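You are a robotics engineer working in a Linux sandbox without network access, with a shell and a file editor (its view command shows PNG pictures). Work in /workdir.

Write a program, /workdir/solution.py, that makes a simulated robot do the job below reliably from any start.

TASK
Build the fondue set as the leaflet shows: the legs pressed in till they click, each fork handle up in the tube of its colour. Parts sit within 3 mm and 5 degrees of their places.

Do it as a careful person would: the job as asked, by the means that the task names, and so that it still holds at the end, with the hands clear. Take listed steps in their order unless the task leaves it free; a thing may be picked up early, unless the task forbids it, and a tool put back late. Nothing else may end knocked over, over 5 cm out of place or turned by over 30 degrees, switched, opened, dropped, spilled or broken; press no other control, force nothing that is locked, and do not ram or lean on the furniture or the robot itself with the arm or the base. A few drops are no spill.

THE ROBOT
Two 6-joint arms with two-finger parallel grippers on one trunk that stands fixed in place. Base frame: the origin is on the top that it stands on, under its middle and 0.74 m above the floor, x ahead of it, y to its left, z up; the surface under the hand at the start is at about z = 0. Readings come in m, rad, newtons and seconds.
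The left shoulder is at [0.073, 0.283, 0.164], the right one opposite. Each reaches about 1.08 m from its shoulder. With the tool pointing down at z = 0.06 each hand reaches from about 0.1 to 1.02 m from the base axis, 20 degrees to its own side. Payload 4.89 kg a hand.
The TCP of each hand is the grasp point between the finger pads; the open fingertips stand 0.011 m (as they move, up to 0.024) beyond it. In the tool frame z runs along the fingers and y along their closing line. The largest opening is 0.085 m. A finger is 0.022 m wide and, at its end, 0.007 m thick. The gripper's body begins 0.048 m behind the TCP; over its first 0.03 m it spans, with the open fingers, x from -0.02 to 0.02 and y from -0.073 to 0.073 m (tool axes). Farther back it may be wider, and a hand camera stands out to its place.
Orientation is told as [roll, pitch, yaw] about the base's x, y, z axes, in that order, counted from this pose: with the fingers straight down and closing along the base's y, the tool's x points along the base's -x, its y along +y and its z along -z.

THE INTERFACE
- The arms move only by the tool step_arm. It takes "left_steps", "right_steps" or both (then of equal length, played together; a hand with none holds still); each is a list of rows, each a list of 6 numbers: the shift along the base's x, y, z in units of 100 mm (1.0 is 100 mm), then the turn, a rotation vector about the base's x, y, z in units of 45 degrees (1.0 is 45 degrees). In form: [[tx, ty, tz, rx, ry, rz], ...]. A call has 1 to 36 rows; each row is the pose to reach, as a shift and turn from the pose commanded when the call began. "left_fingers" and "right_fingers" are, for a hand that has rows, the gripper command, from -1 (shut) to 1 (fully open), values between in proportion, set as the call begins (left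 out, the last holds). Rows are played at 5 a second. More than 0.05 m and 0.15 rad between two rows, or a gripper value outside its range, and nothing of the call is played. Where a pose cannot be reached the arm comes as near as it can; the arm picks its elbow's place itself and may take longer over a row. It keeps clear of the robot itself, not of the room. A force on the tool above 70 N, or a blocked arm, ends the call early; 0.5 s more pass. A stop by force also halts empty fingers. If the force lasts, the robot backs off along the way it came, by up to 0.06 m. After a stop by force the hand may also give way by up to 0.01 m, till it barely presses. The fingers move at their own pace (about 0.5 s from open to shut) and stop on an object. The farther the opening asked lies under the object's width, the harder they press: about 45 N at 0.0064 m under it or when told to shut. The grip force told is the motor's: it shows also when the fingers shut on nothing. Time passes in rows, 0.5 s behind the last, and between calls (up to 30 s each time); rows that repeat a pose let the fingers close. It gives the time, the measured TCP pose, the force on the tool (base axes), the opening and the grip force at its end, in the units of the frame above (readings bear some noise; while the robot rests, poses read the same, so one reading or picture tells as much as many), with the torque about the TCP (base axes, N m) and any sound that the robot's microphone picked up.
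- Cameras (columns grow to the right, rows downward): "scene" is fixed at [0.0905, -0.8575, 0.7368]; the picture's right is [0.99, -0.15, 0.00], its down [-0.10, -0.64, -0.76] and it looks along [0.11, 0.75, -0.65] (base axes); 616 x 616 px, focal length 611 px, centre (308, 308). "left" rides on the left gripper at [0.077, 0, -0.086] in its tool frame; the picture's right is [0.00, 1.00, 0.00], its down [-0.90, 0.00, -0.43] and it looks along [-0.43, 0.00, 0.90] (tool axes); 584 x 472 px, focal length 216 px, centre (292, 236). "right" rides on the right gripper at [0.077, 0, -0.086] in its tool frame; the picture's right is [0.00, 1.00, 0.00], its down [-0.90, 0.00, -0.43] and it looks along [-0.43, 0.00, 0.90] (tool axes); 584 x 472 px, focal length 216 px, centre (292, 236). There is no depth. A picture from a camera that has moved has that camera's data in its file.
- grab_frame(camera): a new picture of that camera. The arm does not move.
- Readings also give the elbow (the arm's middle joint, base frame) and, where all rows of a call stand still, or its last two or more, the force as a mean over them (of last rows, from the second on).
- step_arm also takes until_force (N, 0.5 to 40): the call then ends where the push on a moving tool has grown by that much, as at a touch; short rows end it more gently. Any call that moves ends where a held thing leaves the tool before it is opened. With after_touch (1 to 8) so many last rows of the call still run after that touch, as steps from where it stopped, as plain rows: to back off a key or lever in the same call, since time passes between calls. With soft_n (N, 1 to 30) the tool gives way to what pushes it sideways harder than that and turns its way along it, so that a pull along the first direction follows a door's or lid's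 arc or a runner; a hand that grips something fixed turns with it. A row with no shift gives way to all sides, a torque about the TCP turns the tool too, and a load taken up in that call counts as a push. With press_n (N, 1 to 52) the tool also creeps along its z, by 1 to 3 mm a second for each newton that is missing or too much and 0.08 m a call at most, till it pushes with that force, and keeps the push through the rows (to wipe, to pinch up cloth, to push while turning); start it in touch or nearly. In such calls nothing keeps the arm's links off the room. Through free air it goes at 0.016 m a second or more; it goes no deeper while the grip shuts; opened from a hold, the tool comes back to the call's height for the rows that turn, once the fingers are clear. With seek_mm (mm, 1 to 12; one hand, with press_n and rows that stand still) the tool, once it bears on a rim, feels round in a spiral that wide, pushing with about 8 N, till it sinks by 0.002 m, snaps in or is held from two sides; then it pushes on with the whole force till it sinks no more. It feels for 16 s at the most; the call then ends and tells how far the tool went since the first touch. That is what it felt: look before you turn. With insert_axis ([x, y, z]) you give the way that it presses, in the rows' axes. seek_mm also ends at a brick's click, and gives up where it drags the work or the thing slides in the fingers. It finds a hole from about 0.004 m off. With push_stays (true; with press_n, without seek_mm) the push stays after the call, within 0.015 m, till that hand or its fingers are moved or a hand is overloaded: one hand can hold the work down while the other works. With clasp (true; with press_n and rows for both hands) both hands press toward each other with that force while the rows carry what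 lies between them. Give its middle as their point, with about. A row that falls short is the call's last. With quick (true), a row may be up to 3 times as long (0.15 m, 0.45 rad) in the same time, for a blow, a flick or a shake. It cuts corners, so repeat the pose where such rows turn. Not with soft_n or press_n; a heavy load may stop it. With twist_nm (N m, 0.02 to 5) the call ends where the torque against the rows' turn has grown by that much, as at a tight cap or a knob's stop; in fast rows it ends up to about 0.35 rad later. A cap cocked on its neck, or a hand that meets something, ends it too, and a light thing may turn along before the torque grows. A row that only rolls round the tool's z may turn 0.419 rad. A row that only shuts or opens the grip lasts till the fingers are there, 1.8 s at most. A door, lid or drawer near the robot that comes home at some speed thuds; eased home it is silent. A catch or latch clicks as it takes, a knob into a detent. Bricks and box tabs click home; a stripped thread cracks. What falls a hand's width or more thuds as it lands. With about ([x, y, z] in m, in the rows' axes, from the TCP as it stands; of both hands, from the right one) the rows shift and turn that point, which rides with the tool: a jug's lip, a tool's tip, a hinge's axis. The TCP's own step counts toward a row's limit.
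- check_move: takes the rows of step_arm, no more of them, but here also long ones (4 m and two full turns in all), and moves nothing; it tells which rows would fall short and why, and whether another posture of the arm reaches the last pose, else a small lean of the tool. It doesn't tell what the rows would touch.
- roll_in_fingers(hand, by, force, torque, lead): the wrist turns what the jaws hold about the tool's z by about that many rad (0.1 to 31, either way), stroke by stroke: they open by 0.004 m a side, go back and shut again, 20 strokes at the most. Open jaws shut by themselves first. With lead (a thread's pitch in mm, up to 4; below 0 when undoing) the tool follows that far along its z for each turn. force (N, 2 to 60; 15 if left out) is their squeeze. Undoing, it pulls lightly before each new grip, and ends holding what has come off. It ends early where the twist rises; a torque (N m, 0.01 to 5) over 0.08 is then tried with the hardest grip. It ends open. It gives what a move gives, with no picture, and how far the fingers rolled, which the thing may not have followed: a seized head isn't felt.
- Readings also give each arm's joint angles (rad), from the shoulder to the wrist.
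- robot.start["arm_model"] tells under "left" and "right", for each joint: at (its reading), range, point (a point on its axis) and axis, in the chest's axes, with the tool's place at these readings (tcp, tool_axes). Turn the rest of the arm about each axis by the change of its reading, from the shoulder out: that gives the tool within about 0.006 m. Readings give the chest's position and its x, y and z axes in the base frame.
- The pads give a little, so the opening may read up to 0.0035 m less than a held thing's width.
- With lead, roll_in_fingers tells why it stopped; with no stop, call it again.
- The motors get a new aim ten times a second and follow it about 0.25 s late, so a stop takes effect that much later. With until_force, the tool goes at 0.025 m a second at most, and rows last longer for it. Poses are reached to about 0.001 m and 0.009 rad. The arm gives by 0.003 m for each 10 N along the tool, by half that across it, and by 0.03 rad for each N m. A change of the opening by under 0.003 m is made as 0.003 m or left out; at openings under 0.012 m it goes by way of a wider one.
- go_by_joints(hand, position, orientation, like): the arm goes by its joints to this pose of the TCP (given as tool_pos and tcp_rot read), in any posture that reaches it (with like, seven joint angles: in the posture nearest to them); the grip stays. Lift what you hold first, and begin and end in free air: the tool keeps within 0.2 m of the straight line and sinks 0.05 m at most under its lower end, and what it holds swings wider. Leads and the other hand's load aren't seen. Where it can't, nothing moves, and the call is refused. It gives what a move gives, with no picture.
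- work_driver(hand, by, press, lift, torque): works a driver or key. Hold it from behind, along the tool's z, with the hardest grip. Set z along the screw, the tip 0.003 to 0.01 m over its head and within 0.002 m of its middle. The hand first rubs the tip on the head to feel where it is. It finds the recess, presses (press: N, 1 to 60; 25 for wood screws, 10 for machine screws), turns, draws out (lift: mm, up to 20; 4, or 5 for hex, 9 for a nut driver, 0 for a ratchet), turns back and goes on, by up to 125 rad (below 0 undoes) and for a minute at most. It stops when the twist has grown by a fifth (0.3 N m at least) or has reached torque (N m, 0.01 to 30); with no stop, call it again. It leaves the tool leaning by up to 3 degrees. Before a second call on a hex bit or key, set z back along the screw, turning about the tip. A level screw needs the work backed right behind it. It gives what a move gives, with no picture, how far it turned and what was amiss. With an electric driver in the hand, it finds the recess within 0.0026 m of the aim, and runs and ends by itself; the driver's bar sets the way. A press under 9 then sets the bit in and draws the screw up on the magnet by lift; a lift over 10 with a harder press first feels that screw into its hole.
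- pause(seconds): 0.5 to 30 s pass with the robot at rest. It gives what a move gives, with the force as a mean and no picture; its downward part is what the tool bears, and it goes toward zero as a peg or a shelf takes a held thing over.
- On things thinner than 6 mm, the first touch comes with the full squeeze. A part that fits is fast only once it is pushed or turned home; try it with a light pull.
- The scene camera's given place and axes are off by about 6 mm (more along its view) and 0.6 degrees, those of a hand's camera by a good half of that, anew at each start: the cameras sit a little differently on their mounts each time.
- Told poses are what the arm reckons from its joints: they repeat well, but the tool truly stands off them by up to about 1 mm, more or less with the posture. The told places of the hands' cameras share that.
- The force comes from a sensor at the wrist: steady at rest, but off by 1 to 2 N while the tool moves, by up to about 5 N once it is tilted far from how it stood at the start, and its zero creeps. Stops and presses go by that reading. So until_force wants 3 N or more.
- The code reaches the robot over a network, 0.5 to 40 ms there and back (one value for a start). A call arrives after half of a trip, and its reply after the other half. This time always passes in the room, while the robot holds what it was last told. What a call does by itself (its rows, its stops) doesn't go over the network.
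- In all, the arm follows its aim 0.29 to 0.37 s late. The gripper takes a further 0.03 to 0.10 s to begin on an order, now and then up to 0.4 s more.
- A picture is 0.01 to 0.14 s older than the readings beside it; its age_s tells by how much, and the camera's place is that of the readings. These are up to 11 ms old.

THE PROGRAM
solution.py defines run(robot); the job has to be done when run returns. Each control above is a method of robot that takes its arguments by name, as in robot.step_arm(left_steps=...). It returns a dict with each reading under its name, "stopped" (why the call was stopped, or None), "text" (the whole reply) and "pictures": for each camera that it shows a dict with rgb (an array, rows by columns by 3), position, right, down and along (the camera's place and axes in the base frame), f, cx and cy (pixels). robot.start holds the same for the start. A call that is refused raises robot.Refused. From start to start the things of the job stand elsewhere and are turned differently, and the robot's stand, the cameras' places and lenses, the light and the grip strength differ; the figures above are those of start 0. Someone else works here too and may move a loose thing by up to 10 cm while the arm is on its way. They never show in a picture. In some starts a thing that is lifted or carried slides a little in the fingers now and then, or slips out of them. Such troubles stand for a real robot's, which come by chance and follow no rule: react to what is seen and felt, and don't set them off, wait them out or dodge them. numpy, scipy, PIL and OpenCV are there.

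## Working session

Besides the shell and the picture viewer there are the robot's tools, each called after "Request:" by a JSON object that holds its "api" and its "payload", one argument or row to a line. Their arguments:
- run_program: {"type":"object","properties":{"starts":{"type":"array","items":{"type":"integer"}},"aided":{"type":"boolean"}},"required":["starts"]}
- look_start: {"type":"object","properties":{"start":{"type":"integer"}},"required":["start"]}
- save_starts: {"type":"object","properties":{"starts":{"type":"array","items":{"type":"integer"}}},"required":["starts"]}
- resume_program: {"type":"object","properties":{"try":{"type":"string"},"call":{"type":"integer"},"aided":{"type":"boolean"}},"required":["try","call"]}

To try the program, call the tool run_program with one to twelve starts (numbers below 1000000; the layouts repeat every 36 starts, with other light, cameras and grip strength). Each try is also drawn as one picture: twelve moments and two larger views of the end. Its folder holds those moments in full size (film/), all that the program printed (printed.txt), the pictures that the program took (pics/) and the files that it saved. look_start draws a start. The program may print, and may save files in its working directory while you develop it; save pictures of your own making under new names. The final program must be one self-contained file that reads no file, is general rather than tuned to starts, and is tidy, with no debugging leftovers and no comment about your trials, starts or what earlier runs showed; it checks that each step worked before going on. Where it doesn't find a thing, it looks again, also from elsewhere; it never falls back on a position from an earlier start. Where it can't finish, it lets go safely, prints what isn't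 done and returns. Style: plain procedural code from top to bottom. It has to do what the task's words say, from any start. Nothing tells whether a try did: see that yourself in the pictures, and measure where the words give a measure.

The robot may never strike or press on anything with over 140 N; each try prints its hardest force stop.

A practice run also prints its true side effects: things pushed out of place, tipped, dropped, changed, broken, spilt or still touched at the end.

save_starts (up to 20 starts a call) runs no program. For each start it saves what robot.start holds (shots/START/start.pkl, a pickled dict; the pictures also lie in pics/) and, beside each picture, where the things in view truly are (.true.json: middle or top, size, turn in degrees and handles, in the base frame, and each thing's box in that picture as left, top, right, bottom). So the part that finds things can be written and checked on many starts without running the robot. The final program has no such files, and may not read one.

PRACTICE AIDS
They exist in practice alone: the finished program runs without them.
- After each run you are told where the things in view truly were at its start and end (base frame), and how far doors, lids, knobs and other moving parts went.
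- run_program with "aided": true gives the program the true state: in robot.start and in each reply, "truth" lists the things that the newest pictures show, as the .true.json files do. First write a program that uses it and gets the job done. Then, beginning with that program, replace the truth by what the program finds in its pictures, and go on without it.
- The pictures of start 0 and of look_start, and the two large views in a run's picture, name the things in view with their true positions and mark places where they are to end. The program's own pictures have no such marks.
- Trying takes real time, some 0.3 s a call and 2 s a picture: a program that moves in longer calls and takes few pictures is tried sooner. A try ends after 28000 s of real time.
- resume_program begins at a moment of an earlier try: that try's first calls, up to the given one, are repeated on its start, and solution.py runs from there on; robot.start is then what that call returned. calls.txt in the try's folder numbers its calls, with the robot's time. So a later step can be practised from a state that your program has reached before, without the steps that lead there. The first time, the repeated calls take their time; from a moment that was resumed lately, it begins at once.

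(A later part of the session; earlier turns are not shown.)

```bash
cd /workdir && cat dev/src/20_arm.py dev/src/30_plan.py dev/src/40_move.py
```

```text
# ---------------------------------------------------------------- the arms' shape

# A posture is (swing of the first joint, forward reach of the wrist, height of the TCP, pitch of
# the wrist, fifth joint, sixth joint). The left arm is the mirror image of the right one.
SHOULDER_HEIGHT, UPPER_ARM, FOREARM = 0.164, 0.425, 0.392
SIDE_OFFSET, WRIST_LINK, WRIST_TO_TCP = 0.134, 0.100, 0.242
UP = np.array([0.0, 0.0, 1.0])
TRUNK = np.array([[0.0, 0.0, 0.025, 0.052], [0.0, 0.0, 0.07, 0.045], [0.04, 0.0, 0.09, 0.035]]
                 + [[-0.01 - 0.012 * k, 0.0, 0.11 + 0.05 * k, 0.033] for k in range(17)])


def mirror_of(hand):
    return np.array([1.0, -1.0 if hand == "left" else 1.0, 1.0])


def dot(a, b):
    return (a * b).sum(-1)


def swing_axes(swing):
    zero = np.zeros_like(swing)
    return np.stack([np.cos(swing), np.sin(swing), zero], -1), np.stack([-np.sin(swing), np.cos(swing), zero], -1)


def postures_of(hand, poses):
    """The postures that give these tool poses; NaN where the wrist would be too near the base."""
    poses, mirror = np.reshape(poses, (-1, 4, 4)), mirror_of(hand)
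    tool_x, tool_z = poses[:, :3, 0] * mirror, poses[:, :3, 2] * mirror
    wrist = (poses[:, :3, 3] - state["base"][hand]) * mirror - WRIST_TO_TCP * tool_z
    radius = np.hypot(wrist[:, 0], wrist[:, 1])
    radius = np.where(radius > SIDE_OFFSET + 0.015, radius, np.nan)
    swing = np.arctan2(wrist[:, 1], wrist[:, 0]) - np.arcsin(SIDE_OFFSET / radius)
    ahead, side = swing_axes(swing)
    pitch = np.arctan2(-dot(tool_z, ahead), -tool_z[:, 2])
    link = np.cos(pitch)[:, None] * ahead - np.sin(pitch)[:, None] * UP
    sixth = np.arctan2(-dot(tool_x, np.cross(tool_z, link)), -dot(tool_x, link))
    fifth = np.arccos(np.clip(dot(tool_z, side), -1, 1))
    return np.stack([swing, np.sqrt(radius ** 2 - SIDE_OFFSET ** 2), poses[:, 2, 3], pitch, fifth, sixth], -1)


def skeleton(hand, postures):
    """Tool poses, points and axes along the arm, and whether the joints allow each posture."""
    swing, reach, height, pitch, fifth, sixth = np.reshape(postures, (-1, 6)).T[:, :, None]
    ahead, side = swing_axes(swing[:, 0])
    link = np.cos(pitch) * ahead - np.sin(pitch) * UP
    tool_z = -np.sin(fifth) * (np.sin(pitch) * ahead + np.cos(pitch) * UP) + np.cos(fifth) * side
    tool_x = -np.cos(sixth) * link - np.sin(sixth) * np.cross(tool_z, link)
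    wrist = reach * ahead + (height - WRIST_TO_TCP * tool_z[:, 2:]) * UP
    forearm_end = wrist - WRIST_LINK * link
    forward, rise = dot(forearm_end, ahead), forearm_end[:, 2] - SHOULDER_HEIGHT
    bend = np.arccos(np.clip((forward ** 2 + rise ** 2 - UPPER_ARM ** 2 - FOREARM ** 2) / (2 * UPPER_ARM * FOREARM), -1, 1))
    lift = np.arctan2(forward, rise) - np.arctan2(FOREARM * np.sin(bend), UPPER_ARM + FOREARM * np.cos(bend))
    elbow = UPPER_ARM * (np.sin(lift)[:, None] * ahead + np.cos(lift)[:, None] * UP) + SHOULDER_HEIGHT * UP
    allowed = ((abs(swing[:, 0]) < 2.85) & (lift > -1.5) & (bend > 0.3) & (bend < 2.78)
               & (lift + bend - pitch[:, 0] > -1.0) & (abs(fifth[:, 0] - np.pi / 2) < 1.1) & (abs(sixth[:, 0]) < 2.9))
    mirror, base = mirror_of(hand), state["base"][hand]
    tool_x, tool_z, side = tool_x * mirror, tool_z * mirror, side * mirror
    wrist = wrist * mirror + base + SIDE_OFFSET * side
    poses = np.tile(np.eye(4), (len(wrist), 1, 1))
    poses[:, :3] = np.stack([tool_x, np.cross(tool_z, tool_x), tool_z, wrist + WRIST_TO_TCP * tool_z], -1)
    return {"poses": poses, "allowed": allowed, "side": side, "link": link * mirror, "wrist": wrist,
            "shoulder": np.tile(base + SHOULDER_HEIGHT * UP, (len(wrist), 1)), "elbow": elbow * mirror + base,
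            "forearm_end": forearm_end * mirror + base}


def fingertip_reach(gap):
    """How far the fingertips stand beyond the TCP at this opening."""
    return 0.011 + 0.05715 * (np.cos(np.arcsin(gap / 0.1143 - 0.1045)) - 0.769)


def hand_balls(gap):
    """The gripper and its camera as balls (x, y, z, radius) in the tool frame."""
    tip, half = fingertip_reach(gap), gap / 2
    balls = [[0.0, 0.0, -0.078, 0.03], [0.0, 0.0, -0.11, 0.042], [0.045, 0.0, -0.115, 0.025],
             [0.081, -0.009, -0.097, 0.026], [0.081, 0.009, -0.097, 0.026]]
    for sign in (-1, 1):
        balls += [[x, sign * (half + 0.0035), tip - back, 0.005] for x in (-0.007, 0.007) for back in (0.005, 0.018)]
        balls += [[0.0, sign * (half + 0.008), tip - 0.037, 0.013], [0.0, sign * (half + 0.014), tip - 0.054, 0.017],
                  [0.0, sign * (0.04 + 0.3 * half), -0.066, 0.021]]
    return np.array(balls)


def ball_row(start, end, count, radius):
    centres = start[:, None] + (end - start)[:, None] * np.linspace(0, 1, count)[None, :, None]
    return np.concatenate([centres, np.full(centres.shape[:2] + (1,), radius)], -1)


def balls_at(poses, balls):
    centres = np.einsum("nij,bj->nbi", poses[:, :3, :3], balls[:, :3]) + poses[:, None, :3, 3]
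    return np.concatenate([centres, np.tile(balls[None, :, 3:], (len(poses), 1, 1))], -1)


def arm_balls(arm, gap):
    """Balls round the arm's near part, its forearm, and its wrist and hand, for each posture."""
    shoulder, elbow, side, end, wrist = arm["shoulder"], arm["elbow"], arm["side"], arm["forearm_end"], arm["wrist"]
    tool_z = arm["poses"][:, :3, 2]
    near = [ball_row(shoulder - 0.15 * UP, shoulder - 0.15 * UP, 1, 0.078),
            ball_row(shoulder - 0.1 * UP, shoulder + 0.015 * UP, 4, 0.063),
            ball_row(shoulder + 0.05 * side, shoulder + 0.162 * side, 5, 0.064),
            ball_row(shoulder + 0.138 * side, elbow + 0.138 * side, 11, 0.052)]
    middle = [ball_row(elbow + 0.16 * side, elbow, 4, 0.064), ball_row(elbow, end, 9, 0.046)]
    far = [ball_row(end - 0.015 * side, end + 0.13 * side, 5, 0.044),
           ball_row(wrist - 0.125 * arm["link"], wrist, 4, 0.044),
           ball_row(wrist - 0.025 * tool_z, wrist + 0.09 * tool_z, 4, 0.044), balls_at(arm["poses"], hand_balls(gap))]
    return [np.concatenate(rows, 1) for rows in (near, middle, far)]


def ball_gaps(balls, others):
    """For each posture, the least distance between two sets of balls."""
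    balls, others = balls.astype(np.float32), others.astype(np.float32)
    cross = balls[..., :3] @ np.swapaxes(others[..., :3], -1, -2)
    squares = dot(balls[..., :3], balls[..., :3])[..., :, None] + dot(others[..., :3], others[..., :3])[..., None, :]
    return (np.sqrt(np.maximum(squares - 2 * cross, 0)) - balls[..., :, None, 3] - others[..., None, :, 3]).min((-1, -2))


def block_gaps(balls, blocks):
    """The least distance to upright blocks (x, y, yaw, half length, half width, rounding, top)."""
    balls = balls.astype(np.float32)
    x, y, yaw, length, width, rounding, top = np.transpose(blocks).astype(np.float32)
    dx, dy = balls[..., 0, None] - x, balls[..., 1, None] - y
    along = np.maximum(abs(dx * np.cos(yaw) + dy * np.sin(yaw)) - length, 0)
    across = np.maximum(abs(dy * np.cos(yaw) - dx * np.sin(yaw)) - width, 0)
    level = np.maximum(np.sqrt(along ** 2 + across ** 2) - rounding, 0)
    return (np.sqrt((level ** 2 + np.maximum(balls[..., 2, None] - top, 0) ** 2).min(-1)) - balls[..., 3]).min(-1)


# ---------------------------------------------------------------- clearance and routes

def table_blocks(without=()):
    blocks = [block for name, pose in state["where"].items() if name not in without for block in blocks_of(name, pose)]
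    return np.array(blocks + [[0, 0, 0, 2, 2, 0, 0]])


def posture_now(hand):
    return postures_of(hand, state["aim"][hand])[0]


def body_of(hand, posture):
    return np.concatenate(arm_balls(skeleton(hand, posture), FULL_GAP), 1)[0]


def clearance(hand, postures, gap, load=None, touching=(), other=None):
    """The room left round the arm in each posture: for the arm as a whole, and for the hand among the things.

    load is (name, its pose in the tool frame). touching names the things that hand and load may touch.
    other is the other arm's posture; without it only that arm's base counts.
    """
    arm = skeleton(hand, np.nan_to_num(postures))
    near, middle, far = arm_balls(arm, gap)
    carried = (load[0],) if load else ()
    among_things = block_gaps(far, table_blocks(carried + tuple(touching)))
    if load:
        load_balls = balls_at(arm["poses"] @ load[1], balls_of(kind_of(load[0])))
        far = np.concatenate([far, load_balls], 1)
        if not touching:
            among_things = np.minimum(among_things, block_gaps(load_balls, table_blocks(carried)))
    others = body_of(OTHER[hand], posture_now(OTHER[hand]) if other is None else other)
    whole = np.concatenate([near, middle, far], 1)
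    room = np.min([block_gaps(np.concatenate([near[:, 5:], middle], 1), table_blocks(carried)) - 0.002,
                   ball_gaps(far, near) - 0.008, ball_gaps(far[:, 13:], middle) - 0.008,
                   ball_gaps(whole, TRUNK) - 0.008, ball_gaps(whole, others[:5] if other is None else others) - 0.02], 0)
    return np.where(arm["allowed"] & np.isfinite(postures).all(-1).reshape(-1), room, -1.0), among_things


def between(corners):
    """Postures along straight pieces through these postures, finely spaced."""
    pieces = []
    for a, b in zip(corners, corners[1:]):
        change = abs(b - a)
        way = np.linalg.norm([change[0] * (max(a[1], b[1]) + 0.15), change[1], change[2]]) + 0.25 * change[3:5].sum()
        pieces.append(np.linspace(a, b, int(max(way / 0.021, change[[0, 3, 4, 5]].sum() / 0.13)) + 2)[1:])
    return np.concatenate([[corners[0]]] + pieces)


def find_route(hand, start, goal, gap, load=None, other=None):
    """Postures from start to goal, as low as the things on the table allow; None if there is no way."""
    (low, high), top = free_swing(hand), max(start[2], goal[2])
    if not low <= goal[0] <= high:
        return None
    for height in top + np.array([0.0, 0.04, 0.09, 0.15, 0.22, 0.3]):
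        for limits in ((0.0, 1.0), (0.3, 0.72), (0.3, 0.4)):
            aloft = np.array([start, goal])
            aloft[:, 1], aloft[:, 2] = np.clip(aloft[:, 1], *limits), height
            route = between([start, *aloft, goal])
            room, among_things = clearance(hand, route, gap, load, other=other)
            if room[1:].min() >= min(0, max(room[0], -0.03)) - 1e-4 and among_things.min() >= min(0.02, *among_things[[0, -1]]) - 0.001:
                return route
    return None


def free_swing(hand):
    """The range that the first joint can turn through before the shoulder meets something."""
    now = posture_now(hand)[0]
    swings = np.arange(-2.84, 2.85, 0.02)
    postures = np.array([[swing, 0.4, 0.4, 0, np.pi / 2, 0] for swing in swings])
    shoulder = arm_balls(skeleton(hand, postures), FULL_GAP)[0][:, 5:10]
    blocked = swings[(block_gaps(shoulder, table_blocks(state["held"])) < 0.002) & (abs(swings - now) > 0.02)]
    return max([-2.85, *blocked[blocked < now]]), min([2.85, *blocked[blocked > now]])


def waiting_postures(hand):
    """Raised postures in which an arm can wait, the handiest first."""
    now, (low, high) = posture_now(hand), free_swing(hand)
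    swings = np.unique(np.clip(np.radians(np.arange(-150, 151, 15)), low + 0.06, high - 0.06))
    postures = np.array([[swing, reach, height, 0, np.pi / 2, np.clip(now[5], -1.5, 1.5)]
                         for swing in swings for reach, height in ((0.36, 0.36), (0.22, 0.5), (0.2, 0.64))])
    return postures[np.argsort(abs(postures[:, 0] + 0.5) + 0.3 * abs(postures[:, 0] - now[0]) + 3 * postures[:, 2])]


def plan_trip(hand, stops):
    """Plans a visit to each stop in turn; a stop is (poses, finger gap, load), reached at its first pose.

    Gives the route on which the other arm makes room (None if it needn't) and the route to the first stop.
    """
    other, start = OTHER[hand], posture_now(hand)
    routes, swept = [], []
    for poses, gap, load in stops:
        work = postures_of(hand, poses)
        route = find_route(hand, routes[-1][-1] if routes else start, work[0], gap, load) if np.isfinite(work).all() else None
        if route is None:
            return None
        routes.append(route)
        arm = skeleton(hand, np.concatenate([route[2::2], work]))
        balls = arm_balls(arm, gap) + ([balls_at(arm["poses"] @ load[1], balls_of(kind_of(load[0])))] if load else [])
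        swept.append(np.concatenate(balls, 1).reshape(-1, 4))
    swept, route = np.concatenate(swept), routes[0]

    def room_beside(posture):
        return ball_gaps(body_of(other, posture)[5:], swept)

    if room_beside(posture_now(other)) > 0.06:
        return None, route
    waiting = waiting_postures(other)
    waiting = waiting[clearance(other, waiting, FULL_GAP)[0] > 0]
    rooms = np.minimum([room_beside(posture) for posture in waiting], 0.08)
    for k in np.argsort(-rooms, kind="stable")[:6]:
        if rooms[k] > max(0.02, room_beside(posture_now(other)) + 0.005):
            aside = find_route(other, posture_now(other), waiting[k], FULL_GAP, other=start)
            if aside is not None:
                return aside, route
    return (None, route) if room_beside(posture_now(other)) > 0.02 else None


# ---------------------------------------------------------------- moving

def tool_pose(hand):
    reading = state["reading"]
    pose = shift(*reading[hand + "_tool_pos"])
    pose[:3, :3] = Rotation.from_euler("xyz", reading[hand + "_tcp_rot"]).as_matrix()
    return pose @ DOWNWARD


def gap_of(hand):
    return state["reading"][hand + "_finger_gap"]


def force_on(hand):
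    return np.array(state["reading"][hand + "_contact_force"])


def rows_for(hand, poses):
    start = state["aim"][hand]
    return [[float(v) for v in (*(pose[:3, 3] - start[:3, 3]) * 10, *turn_between(start, pose) / (np.pi / 4))]
            for pose in poses]


def blend(a, b, share):
    pose = shift(*(a[:3, 3] + share * (b[:3, 3] - a[:3, 3])))
    pose[:3, :3] = Rotation.from_rotvec(share * turn_between(a, b)).as_matrix() @ a[:3, :3]
    return pose


def play(hand, poses, gap=None, **options):
    """One step_arm call through these poses; tells whether the hand got to the last one."""
    options[hand + "_steps"] = rows_for(hand, poses)
    if gap is not None:
        options[hand + "_fingers"] = float(np.clip(2 * gap / FULL_GAP - 1, -1, 1))
    reply = state["reading"] = state["robot"].step_arm(**options)
    measured = tool_pose(hand)
    arrived = (not reply["stopped"] and np.linalg.norm(measured[:3, 3] - poses[-1][:3, 3]) < 0.004
               and np.linalg.norm(turn_between(measured, poses[-1])) < 0.05)
    state["aim"][hand] = blend(poses[-1], measured, 0.4) if arrived and "press_n" not in options else measured
    return arrived


def straight(hand, goal, step=0.03, rest=0, **options):
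    """Moves the tool along a straight line, by at most step in each row."""
    start = state["aim"][hand]
    count = max(np.linalg.norm(goal[:3, 3] - start[:3, 3]) / step, np.linalg.norm(turn_between(start, goal)) / 0.1, 1)
    count = min(int(np.ceil(count)), 36 - rest)
    return play(hand, [blend(start, goal, k / count) for k in range(1, count + 1)] + [goal] * rest, **options)


def follow(hand, route, gap=None):
    """Moves the arm along a route of postures and lets it come to rest."""
    poses = list(skeleton(hand, route)["poses"])
    rows, last = [], state["aim"][hand]
    for pose, following in zip(poses, poses[1:]):
        if np.linalg.norm(following[:3, 3] - last[:3, 3]) > 0.044 or np.linalg.norm(turn_between(last, following)) > 0.135:
            rows.append(pose)
            last = pose
    rows += [poses[-1]] * 2
    calls = -(-len(rows) // 21)
    return all(play(hand, [rows[k] for k in chunk], gap) for chunk in np.array_split(np.arange(len(rows)), calls))


def take_trip(hand, trip, gap=None):
    if trip is None or (trip[0] is not None and not follow(OTHER[hand], trip[0])):
        return False
    return follow(hand, trip[1], gap)


def travel(hand, poses, gap=None, load=None):
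    """Takes the hand to the first of these poses, after the other arm has made room for all of them."""
    return take_trip(hand, plan_trip(hand, [(poses, gap_of(hand) if load else FULL_GAP, load)]), gap)


def set_fingers(hand, gap):
    play(hand, [state["aim"][hand]] * 4, gap)
```

```bash
cd /workdir && cat dev/src/50_outlines.py dev/src/52_vision.py dev/src/60_grasp.py
```

```text
# ---------------------------------------------------------------- what the parts look like

# An outline is an array with a row for each piece of edge: its point, its direction, two normals that must
# face the camera for it to show, the radius of the rod whose side it is, and the paint on its left.
HUES = {"red": (0, 35), "orange": (14, 40), "yellow": (46, 40), "green": (125, 65), "teal": (188, 40), "blue": (226, 42)}
PAINTS = ("any", "dark", *HUES)
NOWHERE = np.zeros(3)


def edge_rows(points, directions, paint, first=NOWHERE, second=NOWHERE, radius=0.0):
    columns = np.broadcast_arrays(points, directions, first, second)
    return np.concatenate([*columns, np.tile([radius, PAINTS.index(paint)], (len(points), 1))], 1)


def circle(radius, height, paint, count, spot=(0, 0), hole=False, facing=0, seen_from=1):
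    """A level circle. With facing, only the part whose wall faces the camera (1) or away from it (-1)."""
    angles = np.arange(count) * 2 * np.pi / count
    outward = np.stack([np.cos(angles), np.sin(angles), 0 * angles], -1)
    wall = -outward if hole else outward
    return edge_rows([*spot, height] + radius * outward, seen_from * np.cross(UP, wall), paint, seen_from * UP, facing * wall)


def sides(radius, bottom, top, paint, count, spot=(0, 0)):
    points = np.linspace([*spot, bottom], [*spot, top], count + 2)[1:-1]
    return np.concatenate([edge_rows(points, sign * UP, paint, radius=radius) for sign in (1, -1)])


def ends(radius, bottom, top, paint, count, spot=(0, 0), hole=False):
    """The two ends of a drum, as far as they stand against the background."""
    return np.concatenate([circle(radius, top, paint, count, spot, hole, -1), circle(radius, bottom, paint, count, spot, hole, 1),
                           circle(radius, top, paint, count, spot, hole, 1, -1), circle(radius, bottom, paint, count, spot, hole, -1, -1)])


def line(start, end, paint, count, facing=0):
    direction = unit(np.subtract(end, start))
    return edge_rows(np.linspace(start, end, count + 2)[1:-1], direction, paint, UP, facing * np.cross(direction, UP))


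def half_turned(rows):
    return np.concatenate([rows, rows * ([-1, -1, 1] * 4 + [1, 1])])


def make_outlines():
    length, width = BOARD_HALF
    collar = [circle(COLLAR_RADIUS, COLLAR_TOP, "yellow", 36), circle(0.0298, COLLAR_TOP, "yellow", 36, hole=True, facing=-1),
              circle(0.0293, BOARD_TOP, "yellow", 36, hole=True, facing=1)]
    board = collar + [half_turned(np.concatenate([
        line((length, 0.01 - width, BOARD_TOP), (length, width - 0.01, BOARD_TOP), "any", 14, -1),
        line((length - 0.01, width, BOARD_TOP), (0.01 - length, width, BOARD_TOP), "any", 18, -1)]))]
    for spot in SOCKETS:
        board += [circle(SOCKET_RADIUS, SOCKET_TOP, "yellow", 20, spot, facing=-1), circle(0.0086, SOCKET_TOP, "dark", 14, spot),
                  circle(0.0109, BOARD_TOP, "yellow", 14, spot, facing=1)]
    for colour, spot in TUBES.items():
        board += [ends(TUBE_RADIUS, BOARD_TOP, TUBE_TOP, colour, 16, spot), sides(TUBE_RADIUS, BOARD_TOP, TUBE_TOP, colour, 8, spot)]
    ring = [ends(0.076, 0.0006, 0.010, "dark", 60), ends(RING_INNER, 0.0006, 0.010, "dark", 48, hole=True)]
    rim = [circle(0.0669, 0.070, "orange", 60, facing=-1), circle(0.0631, 0.070, "orange", 72, hole=True)]
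    handle = [(0.068, -0.0174, 0.0605), (0.0875, -0.0174, 0.0605), (0.0875, 0.0174, 0.0605), (0.068, 0.0174, 0.0605)]
    leg = [sides(0.0069, 0.026, 0.088, "dark", 10), circle(0.0069, 0.088, "dark", 16, facing=-1)]
    outlines = {
        "collar": collar, "board": board, "round ring": ring, "round pot": rim,
        "cup": [circle(0.0282, 0.0237, "any", 48), circle(0.0253, 0.0237, "any", 48), circle(0.025, 0.0036, "any", 36, hole=True, facing=1)],
        "tin": [ends(0.0231, 0.0004, 0.0313, "teal", 36), circle(0.019, 0.0322, "teal", 48, hole=True)],
        "crown": [ends(0.0275, 0.0, 0.017, "yellow", 48), ends(0.0078, 0.0143, 0.017, "yellow", 16, hole=True)],
        "ring": ring + [circle(0.004, 0.010, "dark", 12, spot) for spot in SOCKETS],
        "pot": rim + [half_turned(np.concatenate([line(a, b, "orange", 6) for a, b in zip(handle, handle[1:])]))],
        "leg": leg + [sides(0.0069, 0.0, 0.026, "dark", 5), circle(0.0066, 0.0, "dark", 16, facing=1)],
        "racked leg": leg + [circle(0.0075, RACK_TOP - RACK_FLOOR, "dark", 16, facing=1)]}
    for colour in TUBES:
        outlines[colour + " handle"] = [sides(0.0056, 0.125, 0.185, colour, 9), circle(0.0062, 0.1844, colour, 20, facing=-1)]
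        fork = outlines[colour + " handle"] + [sides(0.0061, 0.115, 0.185, "any", 5), sides(0.0017, 0.03, 0.112, "any", 5),
                                               circle(0.0053, 0.115, "any", 12, facing=1)]
        outlines[colour + " fork"] = fork
        outlines["racked " + colour + " fork"] = fork + [circle(0.0035, RACK_TOP - RACK_FLOOR, "dark", 14, facing=1)]
    return {name: np.concatenate(pieces).astype(np.float32) for name, pieces in outlines.items()}


OUTLINES = make_outlines()


# ---------------------------------------------------------------- pictures

def balanced(rgb):
    """The picture's colours, with the grey table as the white point."""
    rgb = rgb.astype(np.float32)
    pixels = rgb[:260:4, ::4].reshape(-1, 3)
    grey = pixels[(np.ptp(pixels, axis=1) < 0.3 * pixels.max(1)) & (pixels.max(1) > 60)]
    grey = grey if len(grey) > 50 else np.full((1, 3), 170.0)
    return rgb / np.median(grey[grey.sum(1) >= np.median(grey.sum(1))], 0).astype(np.float32)


def paint_maps(rgb):
    """How much of each paint every pixel shows."""
    tone = rgb.mean(2) / (rgb.mean(2) + 0.6)
    red, green, blue = np.moveaxis(rgb / (rgb.max(2, keepdims=True) + 0.35), 2, 0)
    a, b = red - (green + blue) / 2, (green - blue) * 0.866
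    maps = [1.5 * tone, -1.5 * tone]
    for hue, spread in np.radians(list(HUES.values())):
        along, across = a * np.cos(hue) + b * np.sin(hue), b * np.cos(hue) - a * np.sin(hue)
        maps.append(np.maximum(along - abs(across) / np.tan(spread) - 0.04, 0))
    return np.array(maps, np.float32)


def free_pixels(view, tool, gap, postures):
    """The pixels that the robot's own fingers and arms leave free."""
    free = np.zeros(view["maps"].shape[1:], np.uint8)
    free[3:385, 3:-3] = 1
    tip, half, to_camera = fingertip_reach(gap), gap / 2, inverse(camera_of(view))
    pad = [(0.012, half - 0.0003, tip + 0.001), (0.012, half + 0.008, tip + 0.001), (0.012, half - 0.0003, tip - 0.04), (0.012, half + 0.016, tip - 0.04)]
    links = [(0.015, half + 0.004, tip - 0.032), (0.015, half + 0.02, tip - 0.032), (0.02, 0.01, -0.06), (0.018, 0.05 + 0.3 * half, -0.06)]
    shapes = [apply(to_camera @ tool, [(k * x, sign * y, z) for x, y, z in corners for k in (-1, 1)])
              for sign in (-1, 1) for corners in (pad, links)]
    own = np.concatenate(arm_balls(skeleton(view["hand"], postures[view["hand"]]), gap)[:2], 1)[0]
    around = unit(np.random.default_rng(0).normal(size=(60, 3)))
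    for ball in np.concatenate([own, body_of(OTHER[view["hand"]], postures[OTHER[view["hand"]]]), TRUNK]):
        shapes.append(apply(to_camera, ball[:3] + ball[3] * around))
    for points in shapes:
        if points[:, 2].min() > 0.005:
            pixels = points[:, :2] / points[:, 2:] * view["focal"] + view["centre"]
            cv2.fillConvexPoly(free, cv2.convexHull(np.round(pixels).astype(np.int32)), 0)
    return free > 0


def make_view(hand, picture, tool, gap, postures):
    pose, rgb = shift(*picture["position"]), balanced(picture["rgb"])
    pose[:3, :3] = Rotation.from_matrix(np.transpose([picture["right"], picture["down"], picture["along"]])).as_matrix()
    view = {"hand": hand, "told": pose, "focal": float(picture["f"]), "centre": np.float32([picture["cx"], picture["cy"]]) - 0.5,
            "maps": paint_maps(rgb), "colours": np.moveaxis(rgb, 2, 0).copy()}
    smooth = [cv2.GaussianBlur(layer, (0, 0), 0.8) for layer in view["maps"]]
    slopes = np.array([[cv2.Sobel(layer, -1, k, 1 - k) / 8 for layer in smooth] for k in (1, 0)]).reshape(2, -1)
    view["slopes"] = slopes / np.sqrt((slopes ** 2).sum(0) + 0.025 ** 2)
    view["free"] = free_pixels(view, tool, gap, postures)
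    return view


def look(hand):
    reply = state["robot"].grab_frame(camera=hand)
    return make_view(hand, reply["pictures"][hand], tool_pose(hand), gap_of(hand), {side: posture_now(side) for side in HANDS})


def camera_of(view):
    return view["told"] @ state["mount"][view["hand"]]


def project(view, outline, pose, offsets=np.zeros((1, 3))):
    """Where the outline lies in the picture when the part is at the pose, shifted by each offset.

    Gives the pieces' points and outward normals in the camera's frame and their pixels, each as an array of
    coordinates by offsets by pieces, then the pixels' numbers, and which pieces show.
    """
    to_camera = inverse(camera_of(view))
    placed = (to_camera @ pose).astype(np.float32)
    points, directions, first, second = ((placed[:3, :3] @ outline[:, k:k + 3].T)[:, None] for k in (0, 3, 6, 9))
    points = points + (placed[:3, 3] + offsets @ to_camera[:3, :3].T).T.astype(np.float32)[:, :, None]
    normals = np.array([points[k - 2] * directions[k - 1] - points[k - 1] * directions[k - 2] for k in range(3)])
    normals /= np.sqrt((normals ** 2).sum(0) + 1e-12)
    points += outline[:, 12] * normals
    pixels = points[:2] * (view["focal"] / np.maximum(points[2], 0.001)) + view["centre"][:, None, None]
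    height, width = view["free"].shape
    numbers = np.clip(pixels[1] + 0.5, 0, height - 1).astype(np.int32) * width + np.clip(pixels[0] + 0.5, 0, width - 1).astype(np.int32)
    shown = view["free"].take(numbers) & ((first * points).sum(0) <= 0) & ((second * points).sum(0) <= 0)
    return points, normals, pixels, numbers, shown


def agreement(view, outline, pose, offsets=np.zeros((1, 3))):
    """For each offset, how well the picture's edges run along the outline (1 at best), and how much of it shows."""
    paints = outline[:, 13].astype(np.int32)
    _, normals, _, numbers, shown = project(view, outline, pose, offsets)
    slopes = view["slopes"].take(numbers + paints * view["free"].size, axis=1)
    along = -(slopes * normals[:2]).sum(0) / np.sqrt((normals[:2] ** 2).sum(0) + 1e-12)
    values = np.where(paints == 0, 2 * along ** 2 - (slopes ** 2).sum(0), along * abs(along))
    full = np.where(outline[:, 8] < 0, 0, np.where(outline[:, 9:12].any(1), 0.5, 1)).sum()
    return (values * shown).sum(1) / np.maximum(shown.sum(1), 0.5 * full), np.minimum(shown.sum(1) / full, 1)


def edge_errors(view, outline, pose, reach):
    """Finds the edge near each piece of the outline: its point, normal (per pixel), and distance in pixels."""
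    points, normals, pixels, _, shown = project(view, outline, pose)
    points, normals, pixels, paints = points[:, shown].T, normals[:, shown].T, pixels[:, shown].T, outline[shown[0], 13]
    outward, steps = unit(normals[:, :2]), np.arange(-reach - 1.5, reach + 1.6, 0.25)
    colours = painted = 0.0
    for aside in (-0.7, 0.0, 0.7):
        x, y = np.moveaxis((pixels + aside * outward[:, ::-1] * [-1, 1])[:, None] + outward[:, None] * steps[:, None], -1, 0)
        painted = painted + map_coordinates(view["maps"], [paints[:, None] + 0 * steps, y, x], order=1, mode="nearest") / 3
        colours = colours + np.array([map_coordinates(layer, [y, x], order=1, mode="nearest") for layer in view["colours"]]) / 3
    steep = 4 * np.sqrt((gaussian_filter1d(colours, 2.0, axis=2, order=1) ** 2).mean(0))
    drops = np.where(paints[:, None] == 0, steep, -4 * gaussian_filter1d(painted, 3.0, axis=1, order=1))
    peaks = (steep[:, 1:-1] >= steep[:, :-2]) & (steep[:, 1:-1] > steep[:, 2:]) & (abs(steps[1:-1]) <= reach)
    merit = peaks * (drops * steep * np.exp(-2 * (steps / reach) ** 2))[:, 1:-1]
    k, index = merit.argmax(1) + 1, np.arange(len(points))
    before, best, after = steep[index, k - 1], steep[index, k], steep[index, k + 1]
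    errors = steps[k] + 0.125 * (before - after) / np.minimum(before - 2 * best + after, -1e-9)
    strengths = np.minimum(best / 0.12, 1) * np.minimum(drops[index, k] / 0.05, 1)
    good = (merit.max(1) > 0) & (strengths > 0.08)
    per_pixel = view["focal"] / points[:, 2] / np.linalg.norm(normals[:, :2], axis=1)
    return points[good], (normals * per_pixel[:, None])[good], errors[good], strengths[good]


def fit(views, outline, pose, slack, pivot=None, reaches=(4, 3, 2, 1.5, 1.5), mount_slack=0.0):
    """Moves the pose till the outline lies on the pictures' edges.

    slack is the likely size of the shifts and turns along the pivot's axes. With mount_slack the camera's
    seat on the hand is corrected too.
    """
    pivot, hand = pose if pivot is None else pivot, views[0]["hand"]
    slack, change = np.concatenate([slack, mount_slack * np.array([1, 1, 1, 3, 3, 3])]), np.zeros(12)
    start, mount = inverse(pivot) @ pose, state["mount"][hand]
    for reach in reaches:
        rows, errors, strengths = [], [], []
        for view in views:
            points, normals, error, strength = edge_errors(view, outline, pose, reach)
            frame = inverse(pivot) @ camera_of(view)
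            local = normals @ frame[:3, :3].T
            rows.append(np.hstack([local, np.cross(apply(frame, points) - change[:3], local), -normals, -np.cross(points, normals)]))
            errors.append(error)
            strengths.append(strength)
        rows, strengths = np.concatenate(rows), np.concatenate(strengths)
        rows, wanted, step = rows * slack, np.concatenate(errors) + rows @ change, change / np.maximum(slack, 1e-12)
        for width in (reach / 2, reach / 3, reach / 4):
            weights = strengths / (1 + ((wanted - rows @ step) / width) ** 2) / 0.6 ** 2
            step = np.linalg.solve(rows.T * weights @ rows + np.eye(12), rows.T * weights @ wanted)
        change = step * slack
        pose, state["mount"][hand] = pivot @ small_pose(change[:6]) @ start, mount @ small_pose(change[6:])
    return pose


def search(view, outline, pose, low, high, step):
    """The level shifts of the pose, between two corners, that suit the picture best, as poses."""
    xs, ys = (np.arange(low[k], high[k] + step / 2, step) for k in (0, 1))
    offsets = np.stack(np.meshgrid(xs, ys, [0.0]), -1).reshape(-1, 3)
    outline = outline[outline[:, 8] >= 0] if lean_of(pose) < 0.7 else outline
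    mixed = outline[np.random.default_rng(0).permutation(len(outline))]
    for count, keep in ((12, len(offsets) // 6 + 1000), (36, 1000), (len(mixed), 300)):
        scores = [agreement(view, mixed[:count], pose, chunk)[0] for chunk in np.array_split(offsets, len(offsets) // 2000 + 1)]
        offsets = offsets[np.argsort(-np.concatenate(scores))[:keep]]
    found = []
    while len(offsets) and len(found) < 5:
        found.append(shift(*offsets[0]) @ pose)
        offsets = offsets[np.linalg.norm(offsets - offsets[0], axis=1) > 0.02]
    return found


# ---------------------------------------------------------------- choosing a grasp

# For each kind: the width between the pads, the opening on the way in, the height of the fingertips over the
# part's underside, the level distance of the grasp from its axis, and the lifts at pick-up and over its place.
GRIP = {"cup": (0.056, 0.070, 0.0115, 0.0, 0.08, 0.075), "tin": (0.047, 0.064, 0.023, 0.0, 0.08, 0.07),
        "crown": (0.056, 0.070, 0.003, 0.0, 0.08, 0.06), "leg": (0.014, 0.034, 0.058, 0.0, 0.07, 0.06),
        "ring": (0.021, 0.040, 0.0015, 0.066, 0.10, 0.04), "pot": (0.005, 0.030, 0.040, 0.0648, 0.09, 0.04),
        "fork": (0.013, 0.034, 0.150, 0.0, 0.07, 0.075)}
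TILTS = np.radians([0, 12, -12, 24, -24, 36, -36])


def tool_on(kind, yaw, tilt):
    """The tool's pose in the frame of an upright part that it grips, heading this way and tilted about its closing line."""
    width, _, tips, offset = GRIP[kind][:4]
    height = tips + fingertip_reach(width) * np.cos(tilt)
    if kind not in ("leg", "fork", "pot"):
        height += 0.011 * abs(np.sin(tilt))
    return turn("z", yaw) @ shift(0, offset, height) @ turn("y", tilt) @ DOWNWARD


def grasps_on(kind):
    """All the grasps worth trying on an upright part, each with a cost."""
    grasps = []
    for tilt in TILTS:
        if abs(tilt) > 0.45 and kind in ("crown", "ring") or abs(tilt) > 0.3 and kind == "ring":
            continue
        for yaw in np.radians(np.arange(0, 360, 15)):
            if kind == "pot" and abs(np.cos(yaw)) < 0.45:
                continue
            grasp = tool_on(kind, yaw, tilt)
            if kind in ("ring", "pot"):
                grasps.append((shift(*(-2 * grasp[:2, 3] * 1.0)) @ grasp, 6 * abs(tilt)))
            grasps.append((grasp, 6 * abs(tilt)))
    return grasps


def same_looking(kind):
    """The turns about its axis that leave a part as it was."""
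    count = {"ring": 3, "pot": 2}.get(kind, 24)
    return [turn("z", 2 * np.pi * k / count) for k in range(count)]


def pose_costs(hand, poses, lift, gap, load, touching):
    """How awkward it is to come down to each of these tool poses; infinite where it can't be done."""
    low, high = free_swing(hand)
    cost = np.zeros(len(poses))
    for height in (0.0, lift):
        postures = postures_of(hand, raised(poses, height))
        room, among_things = clearance(hand, postures, gap, load, touching)
        cost += 40 * np.maximum(0.025 - room, 0) + 60 * np.maximum(0.012 - among_things, 0)
        cost += 0.1 * np.nan_to_num(postures[:, 5]) ** 2 / 2 + 4 * np.maximum(np.nan_to_num(postures[:, 1]) - 0.65, 0)
        cost[(room < 0) | (among_things < 0) | ~((postures[:, 0] > low) & (postures[:, 0] < high))] = np.inf
    return cost


def best_release(hand, name, in_tool, target, touching):
    """The tool poses that put a held part at the target, as (cost, pose), the best first."""
    kind = kind_of(name)
    poses = np.array([target @ alike @ inverse(in_tool) for alike in same_looking(kind)])
    costs = pose_costs(hand, poses, GRIP[kind][5], GRIP[kind][1], (name, in_tool), touching)
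    return [(costs[k], poses[k]) for k in np.argsort(costs) if np.isfinite(costs[k])]


def choose_grasp(name, target, touching, hands=HANDS):
    """The hand, the grasp (in the part's frame) and the trip with which the part can be taken to the target."""
    kind, where = kind_of(name), state["where"][name]
    width, opening, _, _, lift, over = GRIP[kind]
    grasps = grasps_on(kind)
    shortlist = []
    for hand in hands:
        costs = pose_costs(hand, np.array([where @ grasp for grasp, _ in grasps]), lift, opening, None, (name,))
        costs += [extra for _, extra in grasps]
        options, releases = [], {}
        for k in np.argsort(costs)[:np.isfinite(costs).sum()]:
            if len(options) > 8 and costs[k] > min(option[0] for option in options):
                break
            grasp = grasps[k][0]
            key = k if kind in ("ring", "pot") else round(grasp[2, 0], 3)
            if key not in releases:
                releases[key] = best_release(hand, name, inverse(grasp), target, touching)
            options += [(costs[k] + cost, hand, grasp, pose) for cost, pose in releases[key][:1]]
        shortlist += sorted(options, key=lambda option: option[0])[:12:2]
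    for _, hand, grasp, release in sorted(shortlist, key=lambda option: option[0]):
        pick = where @ grasp
        trip = plan_trip(hand, [([raised(pick, lift), pick], FULL_GAP, None),
                                ([raised(release, over), release], width, (name, inverse(grasp)))])
        if trip is not None:
            return hand, grasp, trip
    return None
```

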